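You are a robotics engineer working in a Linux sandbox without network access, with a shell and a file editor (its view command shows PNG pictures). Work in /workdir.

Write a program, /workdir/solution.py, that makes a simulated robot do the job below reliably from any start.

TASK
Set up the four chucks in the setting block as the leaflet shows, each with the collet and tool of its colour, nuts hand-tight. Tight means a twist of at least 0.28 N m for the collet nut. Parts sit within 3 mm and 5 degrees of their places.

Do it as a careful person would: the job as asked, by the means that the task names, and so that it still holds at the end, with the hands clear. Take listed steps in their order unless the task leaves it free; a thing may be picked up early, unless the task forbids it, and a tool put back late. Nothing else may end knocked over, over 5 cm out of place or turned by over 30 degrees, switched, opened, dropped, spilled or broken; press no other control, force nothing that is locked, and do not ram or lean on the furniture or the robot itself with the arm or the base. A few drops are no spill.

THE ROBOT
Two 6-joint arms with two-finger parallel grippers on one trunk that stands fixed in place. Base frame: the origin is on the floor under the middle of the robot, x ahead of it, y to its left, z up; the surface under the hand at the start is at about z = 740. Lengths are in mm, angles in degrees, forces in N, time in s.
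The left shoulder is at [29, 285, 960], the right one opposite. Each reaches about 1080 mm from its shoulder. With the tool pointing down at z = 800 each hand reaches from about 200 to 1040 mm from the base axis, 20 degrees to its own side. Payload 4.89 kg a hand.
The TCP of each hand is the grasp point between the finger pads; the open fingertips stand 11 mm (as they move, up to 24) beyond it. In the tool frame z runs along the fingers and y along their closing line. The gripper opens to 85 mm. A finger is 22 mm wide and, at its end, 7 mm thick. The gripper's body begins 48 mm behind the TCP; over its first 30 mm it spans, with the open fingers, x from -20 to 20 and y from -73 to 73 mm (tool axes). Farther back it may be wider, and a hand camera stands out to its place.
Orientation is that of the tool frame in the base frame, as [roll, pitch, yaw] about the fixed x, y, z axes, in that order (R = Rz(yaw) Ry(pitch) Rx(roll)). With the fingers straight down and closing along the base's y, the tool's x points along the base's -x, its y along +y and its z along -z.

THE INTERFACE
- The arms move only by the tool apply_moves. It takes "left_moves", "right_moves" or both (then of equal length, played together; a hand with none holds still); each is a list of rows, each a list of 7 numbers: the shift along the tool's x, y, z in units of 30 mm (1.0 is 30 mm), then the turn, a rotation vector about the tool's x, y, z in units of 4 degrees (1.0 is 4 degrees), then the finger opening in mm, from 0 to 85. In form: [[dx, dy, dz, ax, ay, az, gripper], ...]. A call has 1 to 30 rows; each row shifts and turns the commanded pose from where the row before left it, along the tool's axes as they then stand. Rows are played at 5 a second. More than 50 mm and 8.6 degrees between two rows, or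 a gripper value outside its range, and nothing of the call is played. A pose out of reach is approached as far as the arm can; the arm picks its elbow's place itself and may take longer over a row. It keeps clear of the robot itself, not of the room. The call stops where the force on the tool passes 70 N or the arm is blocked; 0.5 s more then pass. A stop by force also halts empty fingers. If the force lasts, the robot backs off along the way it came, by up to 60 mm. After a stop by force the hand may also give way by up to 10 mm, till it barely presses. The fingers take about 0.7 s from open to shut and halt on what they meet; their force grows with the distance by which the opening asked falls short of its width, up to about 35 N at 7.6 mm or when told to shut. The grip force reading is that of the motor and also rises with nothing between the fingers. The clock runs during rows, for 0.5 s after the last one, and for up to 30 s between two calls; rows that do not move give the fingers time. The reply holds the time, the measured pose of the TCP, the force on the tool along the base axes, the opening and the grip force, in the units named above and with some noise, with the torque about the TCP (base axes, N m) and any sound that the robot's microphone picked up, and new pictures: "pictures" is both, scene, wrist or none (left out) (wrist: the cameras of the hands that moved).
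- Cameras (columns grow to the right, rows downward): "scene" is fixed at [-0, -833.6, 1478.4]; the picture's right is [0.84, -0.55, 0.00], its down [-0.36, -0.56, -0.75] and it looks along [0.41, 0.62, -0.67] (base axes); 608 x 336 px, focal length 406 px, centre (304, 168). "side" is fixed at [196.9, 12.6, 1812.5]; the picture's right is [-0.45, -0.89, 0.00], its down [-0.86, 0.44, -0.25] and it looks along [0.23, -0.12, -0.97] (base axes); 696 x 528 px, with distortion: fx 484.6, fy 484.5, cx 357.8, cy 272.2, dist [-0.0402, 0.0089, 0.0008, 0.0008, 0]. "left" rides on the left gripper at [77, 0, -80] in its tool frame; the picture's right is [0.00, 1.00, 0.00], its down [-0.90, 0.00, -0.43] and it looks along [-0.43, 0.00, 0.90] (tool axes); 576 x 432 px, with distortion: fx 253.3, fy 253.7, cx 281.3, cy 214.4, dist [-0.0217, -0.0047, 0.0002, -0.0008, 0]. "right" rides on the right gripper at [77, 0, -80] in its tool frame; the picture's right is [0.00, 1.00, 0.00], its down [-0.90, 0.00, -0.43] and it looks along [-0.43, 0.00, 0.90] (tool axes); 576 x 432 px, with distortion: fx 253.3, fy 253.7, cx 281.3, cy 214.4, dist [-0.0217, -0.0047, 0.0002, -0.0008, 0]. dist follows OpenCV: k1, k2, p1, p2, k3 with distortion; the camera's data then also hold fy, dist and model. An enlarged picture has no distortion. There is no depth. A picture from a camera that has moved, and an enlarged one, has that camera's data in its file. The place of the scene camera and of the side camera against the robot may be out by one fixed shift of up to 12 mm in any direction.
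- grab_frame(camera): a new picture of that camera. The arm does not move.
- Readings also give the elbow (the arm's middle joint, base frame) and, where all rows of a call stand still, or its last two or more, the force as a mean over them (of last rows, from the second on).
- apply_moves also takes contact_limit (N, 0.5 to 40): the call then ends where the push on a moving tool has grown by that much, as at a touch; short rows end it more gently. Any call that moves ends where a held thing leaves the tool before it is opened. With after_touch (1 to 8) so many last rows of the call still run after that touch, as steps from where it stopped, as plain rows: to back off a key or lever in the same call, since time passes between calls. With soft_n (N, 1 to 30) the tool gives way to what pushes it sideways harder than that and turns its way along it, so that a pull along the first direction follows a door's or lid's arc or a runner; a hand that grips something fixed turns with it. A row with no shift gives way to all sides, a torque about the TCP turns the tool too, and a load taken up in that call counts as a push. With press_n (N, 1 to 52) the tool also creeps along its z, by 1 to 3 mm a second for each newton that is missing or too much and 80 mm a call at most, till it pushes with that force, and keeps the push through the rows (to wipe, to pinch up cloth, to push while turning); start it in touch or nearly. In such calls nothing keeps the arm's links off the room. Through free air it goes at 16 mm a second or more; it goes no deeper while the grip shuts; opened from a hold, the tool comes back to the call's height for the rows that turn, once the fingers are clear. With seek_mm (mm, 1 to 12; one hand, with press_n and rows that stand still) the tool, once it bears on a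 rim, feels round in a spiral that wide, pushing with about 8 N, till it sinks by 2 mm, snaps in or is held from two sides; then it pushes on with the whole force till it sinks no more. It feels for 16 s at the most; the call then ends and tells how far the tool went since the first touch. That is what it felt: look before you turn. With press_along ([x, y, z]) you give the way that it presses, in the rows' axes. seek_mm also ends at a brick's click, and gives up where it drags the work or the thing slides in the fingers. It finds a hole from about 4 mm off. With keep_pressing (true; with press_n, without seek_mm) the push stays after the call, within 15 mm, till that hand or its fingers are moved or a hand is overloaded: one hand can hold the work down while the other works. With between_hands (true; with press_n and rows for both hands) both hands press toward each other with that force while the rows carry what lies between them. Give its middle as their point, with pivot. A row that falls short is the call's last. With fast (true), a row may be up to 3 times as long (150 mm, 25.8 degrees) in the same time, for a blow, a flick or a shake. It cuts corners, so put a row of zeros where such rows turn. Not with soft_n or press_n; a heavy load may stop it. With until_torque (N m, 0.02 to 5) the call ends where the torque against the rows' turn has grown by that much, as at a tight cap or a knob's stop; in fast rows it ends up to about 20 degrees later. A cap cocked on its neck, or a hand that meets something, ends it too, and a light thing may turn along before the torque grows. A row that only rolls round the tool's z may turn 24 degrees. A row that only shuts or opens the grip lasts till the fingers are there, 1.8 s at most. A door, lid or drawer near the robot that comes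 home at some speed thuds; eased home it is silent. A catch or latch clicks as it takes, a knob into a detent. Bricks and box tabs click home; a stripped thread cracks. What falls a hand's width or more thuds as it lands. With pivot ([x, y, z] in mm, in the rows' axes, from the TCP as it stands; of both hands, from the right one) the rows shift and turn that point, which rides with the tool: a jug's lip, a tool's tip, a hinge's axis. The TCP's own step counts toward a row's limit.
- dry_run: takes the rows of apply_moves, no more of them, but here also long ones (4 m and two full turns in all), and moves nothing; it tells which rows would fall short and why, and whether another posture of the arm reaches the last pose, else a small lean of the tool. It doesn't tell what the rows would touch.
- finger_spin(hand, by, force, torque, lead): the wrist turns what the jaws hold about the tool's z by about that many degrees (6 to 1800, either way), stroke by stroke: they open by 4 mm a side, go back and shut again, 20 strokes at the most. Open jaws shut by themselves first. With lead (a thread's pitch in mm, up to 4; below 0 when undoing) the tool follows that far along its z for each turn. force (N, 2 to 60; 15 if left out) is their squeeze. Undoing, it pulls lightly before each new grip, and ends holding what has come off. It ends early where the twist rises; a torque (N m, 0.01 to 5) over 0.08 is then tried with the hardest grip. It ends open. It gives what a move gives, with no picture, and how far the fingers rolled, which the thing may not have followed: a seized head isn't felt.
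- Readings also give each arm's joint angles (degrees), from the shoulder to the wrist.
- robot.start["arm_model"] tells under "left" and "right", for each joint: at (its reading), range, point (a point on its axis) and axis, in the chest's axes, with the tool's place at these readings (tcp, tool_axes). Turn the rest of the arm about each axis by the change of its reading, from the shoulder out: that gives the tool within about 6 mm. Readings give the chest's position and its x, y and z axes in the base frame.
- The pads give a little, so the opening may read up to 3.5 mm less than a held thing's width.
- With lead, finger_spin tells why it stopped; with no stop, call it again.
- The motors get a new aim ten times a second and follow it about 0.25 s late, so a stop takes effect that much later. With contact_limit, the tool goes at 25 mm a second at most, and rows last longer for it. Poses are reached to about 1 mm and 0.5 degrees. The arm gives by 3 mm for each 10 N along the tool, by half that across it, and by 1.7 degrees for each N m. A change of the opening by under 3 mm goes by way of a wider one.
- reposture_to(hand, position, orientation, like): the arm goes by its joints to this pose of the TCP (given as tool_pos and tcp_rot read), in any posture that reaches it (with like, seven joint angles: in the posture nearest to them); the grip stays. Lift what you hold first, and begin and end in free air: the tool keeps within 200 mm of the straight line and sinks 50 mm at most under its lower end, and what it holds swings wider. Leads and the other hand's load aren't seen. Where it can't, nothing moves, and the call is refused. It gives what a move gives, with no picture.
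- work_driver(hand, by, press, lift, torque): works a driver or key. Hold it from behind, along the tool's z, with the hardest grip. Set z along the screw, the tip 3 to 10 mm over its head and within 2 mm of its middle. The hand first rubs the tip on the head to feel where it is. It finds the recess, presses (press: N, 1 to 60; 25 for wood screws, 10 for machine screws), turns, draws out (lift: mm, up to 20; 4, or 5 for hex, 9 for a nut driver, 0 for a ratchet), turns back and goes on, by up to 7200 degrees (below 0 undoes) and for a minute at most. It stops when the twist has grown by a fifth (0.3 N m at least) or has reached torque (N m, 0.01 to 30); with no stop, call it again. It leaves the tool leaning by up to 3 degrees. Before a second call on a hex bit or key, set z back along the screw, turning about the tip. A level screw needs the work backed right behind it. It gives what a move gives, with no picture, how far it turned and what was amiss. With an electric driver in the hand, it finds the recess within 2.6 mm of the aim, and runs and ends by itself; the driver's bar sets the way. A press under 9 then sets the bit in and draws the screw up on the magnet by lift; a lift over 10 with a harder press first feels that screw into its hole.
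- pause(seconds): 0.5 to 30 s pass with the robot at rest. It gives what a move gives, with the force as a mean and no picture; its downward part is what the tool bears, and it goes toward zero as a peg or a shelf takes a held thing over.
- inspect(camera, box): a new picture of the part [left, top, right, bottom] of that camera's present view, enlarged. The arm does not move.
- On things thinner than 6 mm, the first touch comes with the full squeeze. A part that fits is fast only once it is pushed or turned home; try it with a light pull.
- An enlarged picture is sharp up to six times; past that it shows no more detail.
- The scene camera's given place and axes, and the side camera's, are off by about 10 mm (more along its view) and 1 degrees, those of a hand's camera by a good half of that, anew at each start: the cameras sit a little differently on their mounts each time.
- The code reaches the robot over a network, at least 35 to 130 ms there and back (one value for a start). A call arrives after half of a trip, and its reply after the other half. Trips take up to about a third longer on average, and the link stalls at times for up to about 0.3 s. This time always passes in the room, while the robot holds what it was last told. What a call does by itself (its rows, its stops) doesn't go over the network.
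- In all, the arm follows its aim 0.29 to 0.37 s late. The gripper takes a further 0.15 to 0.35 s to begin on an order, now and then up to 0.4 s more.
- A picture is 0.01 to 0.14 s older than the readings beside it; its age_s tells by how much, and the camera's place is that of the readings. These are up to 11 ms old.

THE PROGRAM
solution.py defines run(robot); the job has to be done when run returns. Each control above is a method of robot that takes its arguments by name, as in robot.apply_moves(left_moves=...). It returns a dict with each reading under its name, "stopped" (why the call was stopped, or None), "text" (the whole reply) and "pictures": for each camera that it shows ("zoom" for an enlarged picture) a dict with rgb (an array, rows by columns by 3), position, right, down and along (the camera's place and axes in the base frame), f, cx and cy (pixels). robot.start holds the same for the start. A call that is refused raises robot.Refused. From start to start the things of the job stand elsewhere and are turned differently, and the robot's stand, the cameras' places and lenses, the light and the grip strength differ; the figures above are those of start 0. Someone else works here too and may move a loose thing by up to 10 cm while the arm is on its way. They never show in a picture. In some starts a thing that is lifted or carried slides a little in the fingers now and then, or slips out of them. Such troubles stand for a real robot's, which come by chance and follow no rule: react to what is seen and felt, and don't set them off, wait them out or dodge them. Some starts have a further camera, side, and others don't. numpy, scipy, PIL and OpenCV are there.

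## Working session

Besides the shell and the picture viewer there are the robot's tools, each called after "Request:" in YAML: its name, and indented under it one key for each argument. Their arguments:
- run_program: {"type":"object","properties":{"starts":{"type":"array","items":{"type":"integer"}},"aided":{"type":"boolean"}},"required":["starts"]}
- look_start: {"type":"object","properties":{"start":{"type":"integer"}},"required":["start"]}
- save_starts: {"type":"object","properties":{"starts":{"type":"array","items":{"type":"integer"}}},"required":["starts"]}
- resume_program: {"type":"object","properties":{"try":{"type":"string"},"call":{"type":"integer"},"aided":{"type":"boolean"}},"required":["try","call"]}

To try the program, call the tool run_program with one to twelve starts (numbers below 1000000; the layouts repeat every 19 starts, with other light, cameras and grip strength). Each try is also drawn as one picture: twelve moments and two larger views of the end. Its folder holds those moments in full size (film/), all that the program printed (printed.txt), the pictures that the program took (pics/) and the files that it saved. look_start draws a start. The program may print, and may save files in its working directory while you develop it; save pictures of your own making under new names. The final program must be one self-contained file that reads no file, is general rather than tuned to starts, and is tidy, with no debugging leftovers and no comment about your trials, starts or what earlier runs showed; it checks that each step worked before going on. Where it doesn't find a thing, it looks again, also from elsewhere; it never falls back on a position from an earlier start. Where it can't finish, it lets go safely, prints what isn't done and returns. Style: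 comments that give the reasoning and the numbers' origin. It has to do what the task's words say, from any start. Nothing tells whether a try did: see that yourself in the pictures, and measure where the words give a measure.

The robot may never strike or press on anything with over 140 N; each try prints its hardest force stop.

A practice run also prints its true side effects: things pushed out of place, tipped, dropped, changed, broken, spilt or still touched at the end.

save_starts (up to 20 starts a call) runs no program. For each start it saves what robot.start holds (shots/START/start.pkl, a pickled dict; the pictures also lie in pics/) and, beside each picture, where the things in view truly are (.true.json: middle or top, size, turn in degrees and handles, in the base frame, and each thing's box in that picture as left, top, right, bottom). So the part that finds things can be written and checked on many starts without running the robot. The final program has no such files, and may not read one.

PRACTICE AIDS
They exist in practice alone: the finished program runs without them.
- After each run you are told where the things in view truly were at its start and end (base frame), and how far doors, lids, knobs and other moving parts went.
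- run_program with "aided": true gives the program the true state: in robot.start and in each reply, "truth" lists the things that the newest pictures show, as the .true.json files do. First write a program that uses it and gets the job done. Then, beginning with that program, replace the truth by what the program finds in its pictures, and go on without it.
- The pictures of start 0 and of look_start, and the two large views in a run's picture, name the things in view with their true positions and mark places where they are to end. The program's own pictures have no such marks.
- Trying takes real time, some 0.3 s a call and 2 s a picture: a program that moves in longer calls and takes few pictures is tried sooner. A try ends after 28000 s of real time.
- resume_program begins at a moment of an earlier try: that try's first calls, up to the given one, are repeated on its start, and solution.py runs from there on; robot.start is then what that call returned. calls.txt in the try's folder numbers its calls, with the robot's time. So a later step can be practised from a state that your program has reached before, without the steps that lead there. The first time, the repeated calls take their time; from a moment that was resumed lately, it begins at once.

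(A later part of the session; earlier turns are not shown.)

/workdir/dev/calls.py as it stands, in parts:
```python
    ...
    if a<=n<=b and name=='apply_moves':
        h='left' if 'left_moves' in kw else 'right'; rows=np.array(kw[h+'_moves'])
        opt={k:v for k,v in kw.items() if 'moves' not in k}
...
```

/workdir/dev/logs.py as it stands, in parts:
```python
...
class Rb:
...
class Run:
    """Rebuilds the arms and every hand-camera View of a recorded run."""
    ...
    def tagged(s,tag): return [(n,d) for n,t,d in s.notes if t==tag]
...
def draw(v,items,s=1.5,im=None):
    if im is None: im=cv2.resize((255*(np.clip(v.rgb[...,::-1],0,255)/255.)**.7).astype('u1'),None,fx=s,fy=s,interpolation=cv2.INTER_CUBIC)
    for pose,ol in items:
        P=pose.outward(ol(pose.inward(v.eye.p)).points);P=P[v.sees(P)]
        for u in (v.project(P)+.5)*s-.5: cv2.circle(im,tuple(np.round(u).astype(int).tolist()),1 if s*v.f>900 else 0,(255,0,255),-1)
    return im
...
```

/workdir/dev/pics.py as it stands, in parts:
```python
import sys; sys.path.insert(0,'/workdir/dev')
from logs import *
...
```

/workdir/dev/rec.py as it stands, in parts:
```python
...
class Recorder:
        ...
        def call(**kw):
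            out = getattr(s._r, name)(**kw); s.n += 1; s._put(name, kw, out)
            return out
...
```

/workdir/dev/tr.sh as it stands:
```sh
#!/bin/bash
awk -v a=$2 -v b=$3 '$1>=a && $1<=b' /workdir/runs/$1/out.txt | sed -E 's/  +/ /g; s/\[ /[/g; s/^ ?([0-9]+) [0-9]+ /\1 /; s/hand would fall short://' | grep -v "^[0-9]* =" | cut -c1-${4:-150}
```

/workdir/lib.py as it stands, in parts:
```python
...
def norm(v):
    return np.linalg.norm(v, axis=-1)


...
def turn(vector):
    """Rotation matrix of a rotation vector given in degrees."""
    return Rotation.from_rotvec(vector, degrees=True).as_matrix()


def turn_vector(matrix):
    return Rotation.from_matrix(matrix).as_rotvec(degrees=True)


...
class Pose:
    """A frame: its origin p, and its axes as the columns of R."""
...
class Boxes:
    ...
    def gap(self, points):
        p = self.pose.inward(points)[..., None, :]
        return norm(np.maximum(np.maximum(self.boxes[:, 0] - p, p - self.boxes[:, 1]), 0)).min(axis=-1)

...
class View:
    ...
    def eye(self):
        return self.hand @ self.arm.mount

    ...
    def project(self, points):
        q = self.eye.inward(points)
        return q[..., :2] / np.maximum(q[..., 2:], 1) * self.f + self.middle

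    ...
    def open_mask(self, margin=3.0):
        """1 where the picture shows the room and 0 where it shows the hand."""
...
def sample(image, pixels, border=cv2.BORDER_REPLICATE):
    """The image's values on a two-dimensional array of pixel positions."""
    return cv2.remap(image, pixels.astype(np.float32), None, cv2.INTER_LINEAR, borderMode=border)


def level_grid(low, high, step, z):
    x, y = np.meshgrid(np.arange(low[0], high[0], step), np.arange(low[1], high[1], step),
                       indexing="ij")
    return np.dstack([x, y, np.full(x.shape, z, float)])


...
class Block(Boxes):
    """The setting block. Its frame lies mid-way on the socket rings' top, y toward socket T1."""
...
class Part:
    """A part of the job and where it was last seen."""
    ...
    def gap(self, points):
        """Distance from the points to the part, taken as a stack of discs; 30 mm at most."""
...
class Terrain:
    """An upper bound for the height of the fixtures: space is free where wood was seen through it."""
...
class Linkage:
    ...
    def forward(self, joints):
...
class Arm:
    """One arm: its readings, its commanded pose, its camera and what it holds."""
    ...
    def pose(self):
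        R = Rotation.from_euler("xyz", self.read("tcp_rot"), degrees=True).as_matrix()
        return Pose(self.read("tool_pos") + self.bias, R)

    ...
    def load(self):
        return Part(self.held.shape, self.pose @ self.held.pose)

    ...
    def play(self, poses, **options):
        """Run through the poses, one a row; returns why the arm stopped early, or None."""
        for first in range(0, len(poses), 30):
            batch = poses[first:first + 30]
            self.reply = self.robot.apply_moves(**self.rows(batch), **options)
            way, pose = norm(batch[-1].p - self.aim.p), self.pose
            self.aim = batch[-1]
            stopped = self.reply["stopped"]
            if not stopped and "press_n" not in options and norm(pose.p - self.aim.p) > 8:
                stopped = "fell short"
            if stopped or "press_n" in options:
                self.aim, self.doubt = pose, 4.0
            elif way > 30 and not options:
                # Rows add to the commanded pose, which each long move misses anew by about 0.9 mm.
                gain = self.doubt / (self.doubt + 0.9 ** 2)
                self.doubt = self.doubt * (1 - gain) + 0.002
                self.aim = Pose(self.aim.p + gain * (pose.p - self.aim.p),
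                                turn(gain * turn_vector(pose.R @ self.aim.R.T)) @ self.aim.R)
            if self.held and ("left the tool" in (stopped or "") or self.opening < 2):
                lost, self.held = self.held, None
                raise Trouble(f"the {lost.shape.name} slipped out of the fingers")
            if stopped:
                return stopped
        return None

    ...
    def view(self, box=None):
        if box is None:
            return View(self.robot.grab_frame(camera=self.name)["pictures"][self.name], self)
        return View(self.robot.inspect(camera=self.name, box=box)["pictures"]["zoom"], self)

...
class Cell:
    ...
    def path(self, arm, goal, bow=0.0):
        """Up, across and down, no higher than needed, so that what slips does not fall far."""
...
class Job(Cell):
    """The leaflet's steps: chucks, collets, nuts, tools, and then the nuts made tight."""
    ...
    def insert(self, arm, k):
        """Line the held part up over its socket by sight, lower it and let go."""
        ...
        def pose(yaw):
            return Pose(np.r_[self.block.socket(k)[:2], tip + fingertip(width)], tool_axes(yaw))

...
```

View /workdir/v/p.png

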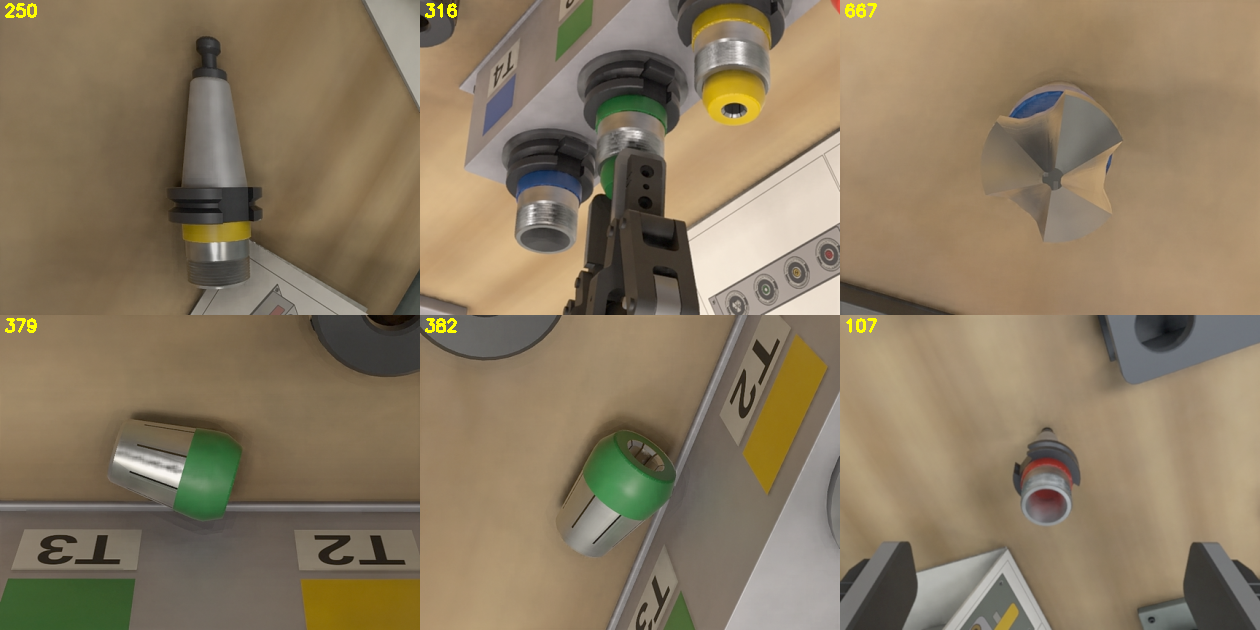

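```bash
cd /workdir && cat > /tmp/a.py <<'EOF'
import sys; sys.path.insert(0,'/workdir/dev')
from logs import *
from lib import *
import collections,re
C=collections.Counter()
for s in (194,195,200,203,208):
  L=load('/workdir/runs/013_start%d'%s); rb=Rb(); rb.start=L[0][3]
  A={h:Arm(rb,h) for h in('left','right')}; E=[]
  for n,name,kw,o in L:
    if name!='apply_moves': continue
    if o['stopped']:
        C[re.sub(r'.*?hand\): ','',o['stopped'])[:150]]+=1
    h='left' if 'left_moves' in kw else 'right'; a=A[h]; P=[];p=a.aim
    for r in kw[h+'_moves']: p=p@Pose(np.array(r[:3])*30,turn(np.array(r[3:6])*4)); P.append(p)
    rb.apply_moves=lambda **k:o; way=norm(p.p-a.aim.p); opt={k:v for k,v in kw.items() if 'moves' not in k}; d=a.doubt
    st=a.play(P,**opt)
    if way>30 and not opt:
        e=(n,h,round(way),round(d,2),(a.pose.p-p.p).round(1),turn_vector(a.pose.R@p.R.T).round(1),st and st[:20]); E.append(e)
  e=np.array([norm(x[4]) for x in E]); print(s,len(E),np.percentile(e,[50,80,95,100]),np.percentile([norm(x[5]) for x in E],[50,80,95,100]))
  if s==200:
    for x in E:
        if x[1]=='right' and (655<x[0]<690 or 985<x[0]<1010): print(*x)
for k,v in C.items(): print(v,k)
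L=load('/workdir/runs/013_start195'); o=[l for l in L if l[0]==252 and l[1]!='note'][0][3]; print(o['stopped'],o['right_joint angles'],o['right_elbow'])
EOF
python3 /tmp/a.py
```

```text
194 161 [ 0.98  1.35  2.   88.43] [0.22 0.32 0.42 4.41]
195 144 [  1.56   2.39   3.41 185.15] [ 0.22  0.33  0.45 13.91]
200 197 [1.05 1.53 1.97 7.24] [0.2  0.3  0.41 1.02]
664 right 70 4.0 [-0.3 -0.3 -0.2] [0. 0. 0.] None
666 right 299 0.68 [-0.2  0.2 -1.1] [-0.2 -0.1  0.2] None
669 right 252 0.37 [-0.   0.   0.6] [0.3 0.2 0.2] None
673 right 113 0.26 [-0.4 -0.5  0.9] [-0.1 -0.   0.1] None
677 right 170 0.2 [ 0.8 -1.1 -0.1] [-0.   0.   0.1] None
681 right 170 0.16 [ 0.3 -0.7 -0.3] [-0.   0.   0.1] None
685 right 173 0.14 [ 0.6 -0.5  0.1] [ 0.2 -0.1 -0. ] None
689 right 170 0.12 [ 0.8 -0.5 -1.4] [ 0.2 -0.1 -0. ] None
988 right 453 0.04 [2.2 0.9 1. ] [-0.2 -0.2 -0.9] None
994 right 48 0.04 [3.  1.8 0.5] [-0.2 -0.1 -1. ] None
1000 right 378 0.04 [ 6.9 -2.2  0. ] [-0. -0. -1.] None
1002 right 70 4.0 [ 0.4  0.3 -0.5] [-0.  -0.1 -0. ] None
203 163 [1.48 2.21 2.95 4.22] [0.22 0.35 0.47 0.81]
208 126 [1.59 2.34 3.17 4.66] [0.22 0.33 0.46 0.71]
86 the force on the tool changed by as much as was asked; the commanded pose now lies on the row's line, as far along as the tool got
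58 the torque grew by the amount asked; the commanded pose is now the measured one
3 the held thing left the tool; the commanded pose is now the measured one
1 the arm was blocked (forearm on something outside); the commanded pose is now the measured one
stopped in row 12 (right hand): the arm was blocked (forearm on something outside); the commanded pose is now the measured one [36.0, 46.6, 0.0, 98.1, 184.3, 91.2, 86.6] [303.8, -233.1, 1253.9]
```

```bash
cd /workdir && cat >> dev/logs.py <<'EOF'
SH={s.name:s for s in lib.CHUCKS+lib.COLLETS+lib.TOOLS+[lib.NUT]}
def job_at(d,call,terrain=True):
    """The Job as it stood after the last stock-taking up to this call."""
    r=Run('/workdir/runs/'+d); j=lib.Job(r.robot); j.arms=[r.arms['right'],r.arms['left']]
    n,st=[x for x in r.tagged('state') if x[0]<=call][-1]
    j.block=lib.Block(lib.Pose(*st['block']))
    for h,(p,R,b,w) in st['arms'].items(): a=r.arms[h]; a.mount,a.bias,a.wood=lib.Pose(p,R),b,w
    P=lambda x:lib.Part(SH[x[0]],lib.Pose(*x[1:]))
    j.loose=[P(x) for x in st['loose']]; j.stacks=[[P(x) for x in s] for s in st['stacks']]
    j.sv=[r.view(k) for k in [x for x in r.tagged('stock') if x[0]<=call][-1][1]['views']]
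    if terrain: j.terrain=lib.Terrain(j.block,j.sv,j.loose+j.fitted)
    return r,j
def ortho(j,s=1):
    t=j.terrain; G=lib.level_grid(t.low,t.low+np.r_[t.height.shape,0]*t.STEP,2./s,740); im=np.zeros(G.shape,'u1'); best=np.full(G.shape[:2],1e9)
    for v in j.sv:
        px=v.project(G); ok=lib.sample(v.open_mask(),px,cv2.BORDER_CONSTANT)>.9; d=np.where(ok,lib.norm((G-v.eye.p)[...,:2]),1e9); m=d<best; best[m]=d[m]; im[m]=lib.sample(v.bgr,px)[m]
    h=cv2.resize(t.height.astype('f4'),im.shape[1::-1],interpolation=cv2.INTER_NEAREST); c=cv2.applyColorMap((255*np.sqrt(h/280)).astype('u1'),cv2.COLORMAP_TURBO); c[h==0]=im[h==0]//2
    return np.hstack([im[::-1,::-1],c[::-1,::-1]])
EOF
cat > /tmp/a.py <<'EOF'
import sys; sys.path.insert(0,'/workdir/dev')
from logs import *
from lib import *
r,j=job_at('013_start195',252); a=r.arms['right']
t,P,ax=a.linkage.forward(np.array([36.0, 46.6, 98.1, 184.3, 91.2, 86.6])); print(t.p,P,j.terrain.gap(P),norm(np.diff(P,axis=0)),norm(t.p-P[-1]))
ims=[ortho(j)]
for d,c in(('013_start194',110),('013_start208',100)):
    r,j=job_at(d,c); ims.append(ortho(j))
cv2.imwrite('/workdir/v/p.png',np.vstack([i[:350,:1360] for i in ims]))
EOF
python3 /tmp/a.py
```

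```text
[604.38 134.8  809.3 ] [[  59.73 -419.92  960.  ]
 [ -21.32 -308.27  960.  ]
 [ 305.51 -232.84 1252.03]
 [ 488.84  -99.77  932.11]
 [ 414.26    2.95  932.11]
 [ 529.36   84.01  918.78]] [200.   200.   200.   123.56 128.6  138.05] [137.97 444.73 391.99 126.94 141.4 ] 142.10000000000025
```

View /workdir/v/p.png

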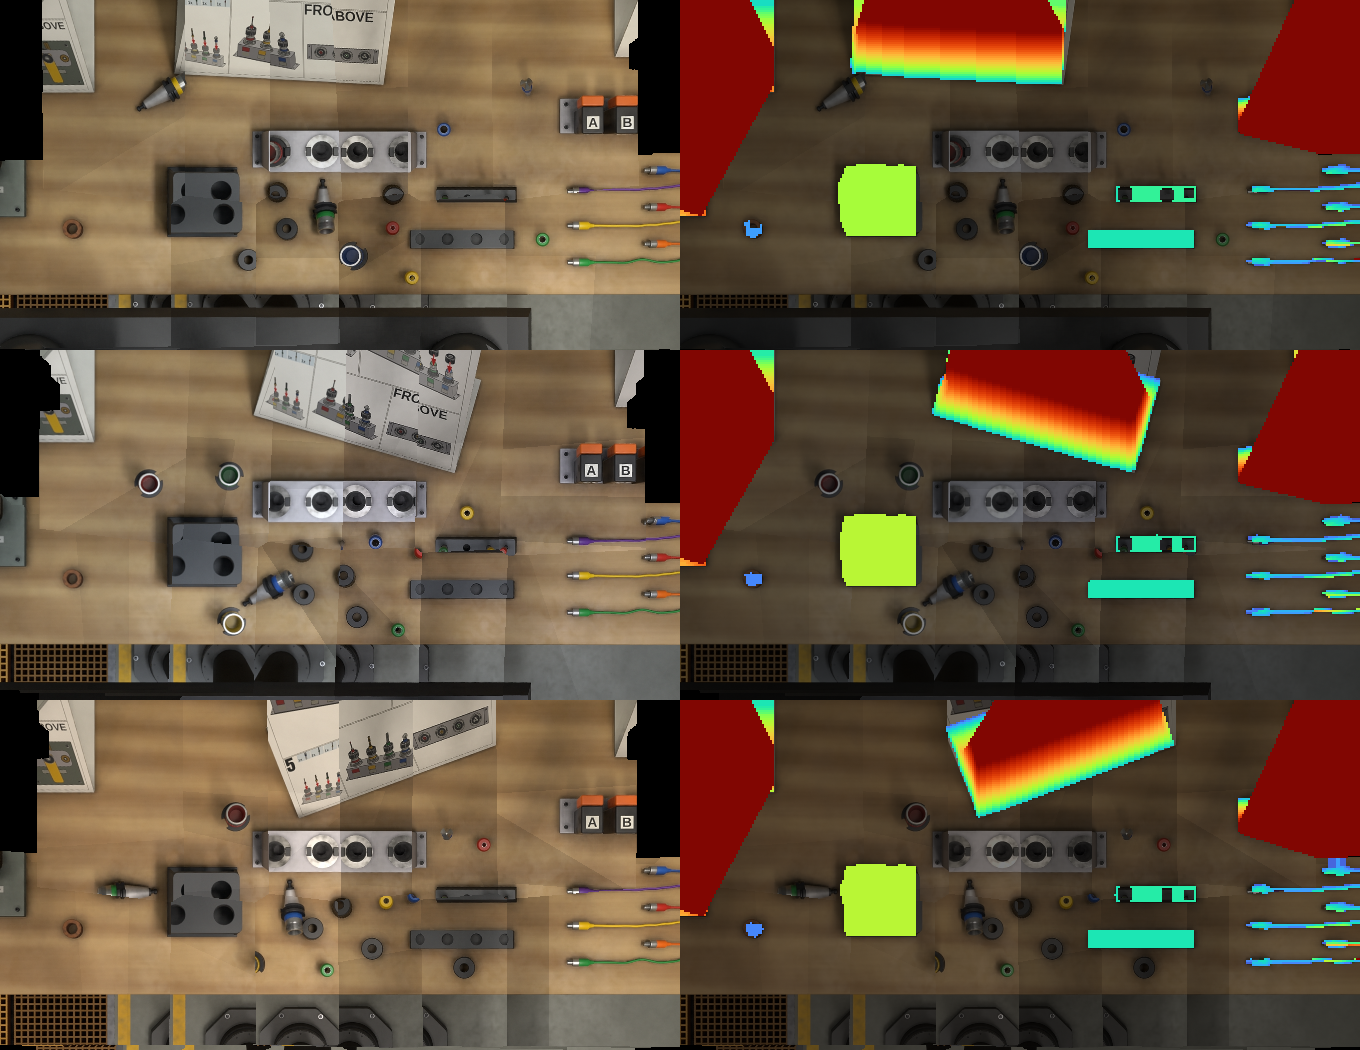

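```bash
cd /workdir && cat > dev/fits.py <<'EOF'
import sys; sys.path.insert(0,'/workdir/dev')
from logs import *
from lib import *
# usage: fits.py run call ... : overlays of the fits noted at these calls
ims=[];W=400;cols=4
for a in sys.argv[1:]:
    if a.startswith('w='): W=int(a[2:]); continue
    if a.startswith('c='): cols=int(a[2:]); continue
    if 'start' in a: r,j=job_at(a,10**6,False); continue
    F=[d for n,d in r.tagged('fit') if n==int(a)]; F=list({d['shape']:d for d in sorted(F,key=lambda d:d['share'])}.values())
    for k in F[0]['views']:
        v=r.view(k); im=draw(v,[(Pose(d['p'],d['R']),SH[d['shape']].outline if d['shape'] in SH else Block.outline) for d in F],W/576)
        im=cv2.resize(im,(W,W*3//4)); cv2.putText(im,str(k),(4,16),0,.55,(0,255,255),2); ims.append(im)
while len(ims)%cols: ims.append(0*ims[0])
cv2.imwrite('/workdir/v/p.png',np.vstack([np.hstack(ims[i:i+cols]) for i in range(0,len(ims),cols)]))
EOF
python3 dev/fits.py w=360 013_start195 434 013_start200 502 610 013_start194 282; dev/tr.sh 013_start200 610 618; dev/tr.sh 013_start194 272 282
```

```text
610 check_grip right (, ) -> None slid [1.7 -0. -0.8] swung 1.3 like 0.30 
610 fit red chuck ([478.4 -4.8 745.3] t0.0@0, 0.54)
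610 sight right 0 -> [478.4 -4.8 836.3] <red tool [478.8 -4. 896.7] t1.2@-105> 
612 feel_to right 938.28 4 -> False [478. -4.2 872.8] t0.3@-106 
617 feel_to right 931.78 4 2 -> False [478.2 -4.4 866.3] t0.3@-106 
618 feel_to right 899.78 4 3 -> True [478.6 -4.5 838.7] t0.3@-106 
272 fit yellow chuck ([365.6 11. 762.6] t90.1@130, 0.61)
272 take <yellow chuck [365.6 11. 762.6] t90.1@130> Plan(left [294. 92.5 777.9] l15@180 y-51 o46)
274 feel_to left 779.95 5 -> False [294.3 92.6 779.8] l16@178 y-52 
275 feel_to left 777.95 4 1.50 -> False [294. 92.6 777.8] l16@178 y-52 
278 check_grip left () -> None slid [1.8 0.3 -4.3] swung 46.5 like 0.63 
280 hover left 1 -> None [519.8 -133.9 943.4] l72@-165 y-165 
282 check_grip left (, ) -> None slid [-1.3 -0. 3.2] swung 8.4 like 0.52 
282 fit block ([529.6 -170.4 812.8] t0.0@0, 0.66)
282 sight left 1 -> [529.7 -131.4 746.8] <yellow chuck [518.7 -134.9 834.4] t8.5@17> 
282 !! hover Trouble('the yellow chuck cannot be brought to its socket in this grip')
282 !! bring Trouble('the yellow chuck cannot be brought to its socket in this grip')
282 put_down left
```

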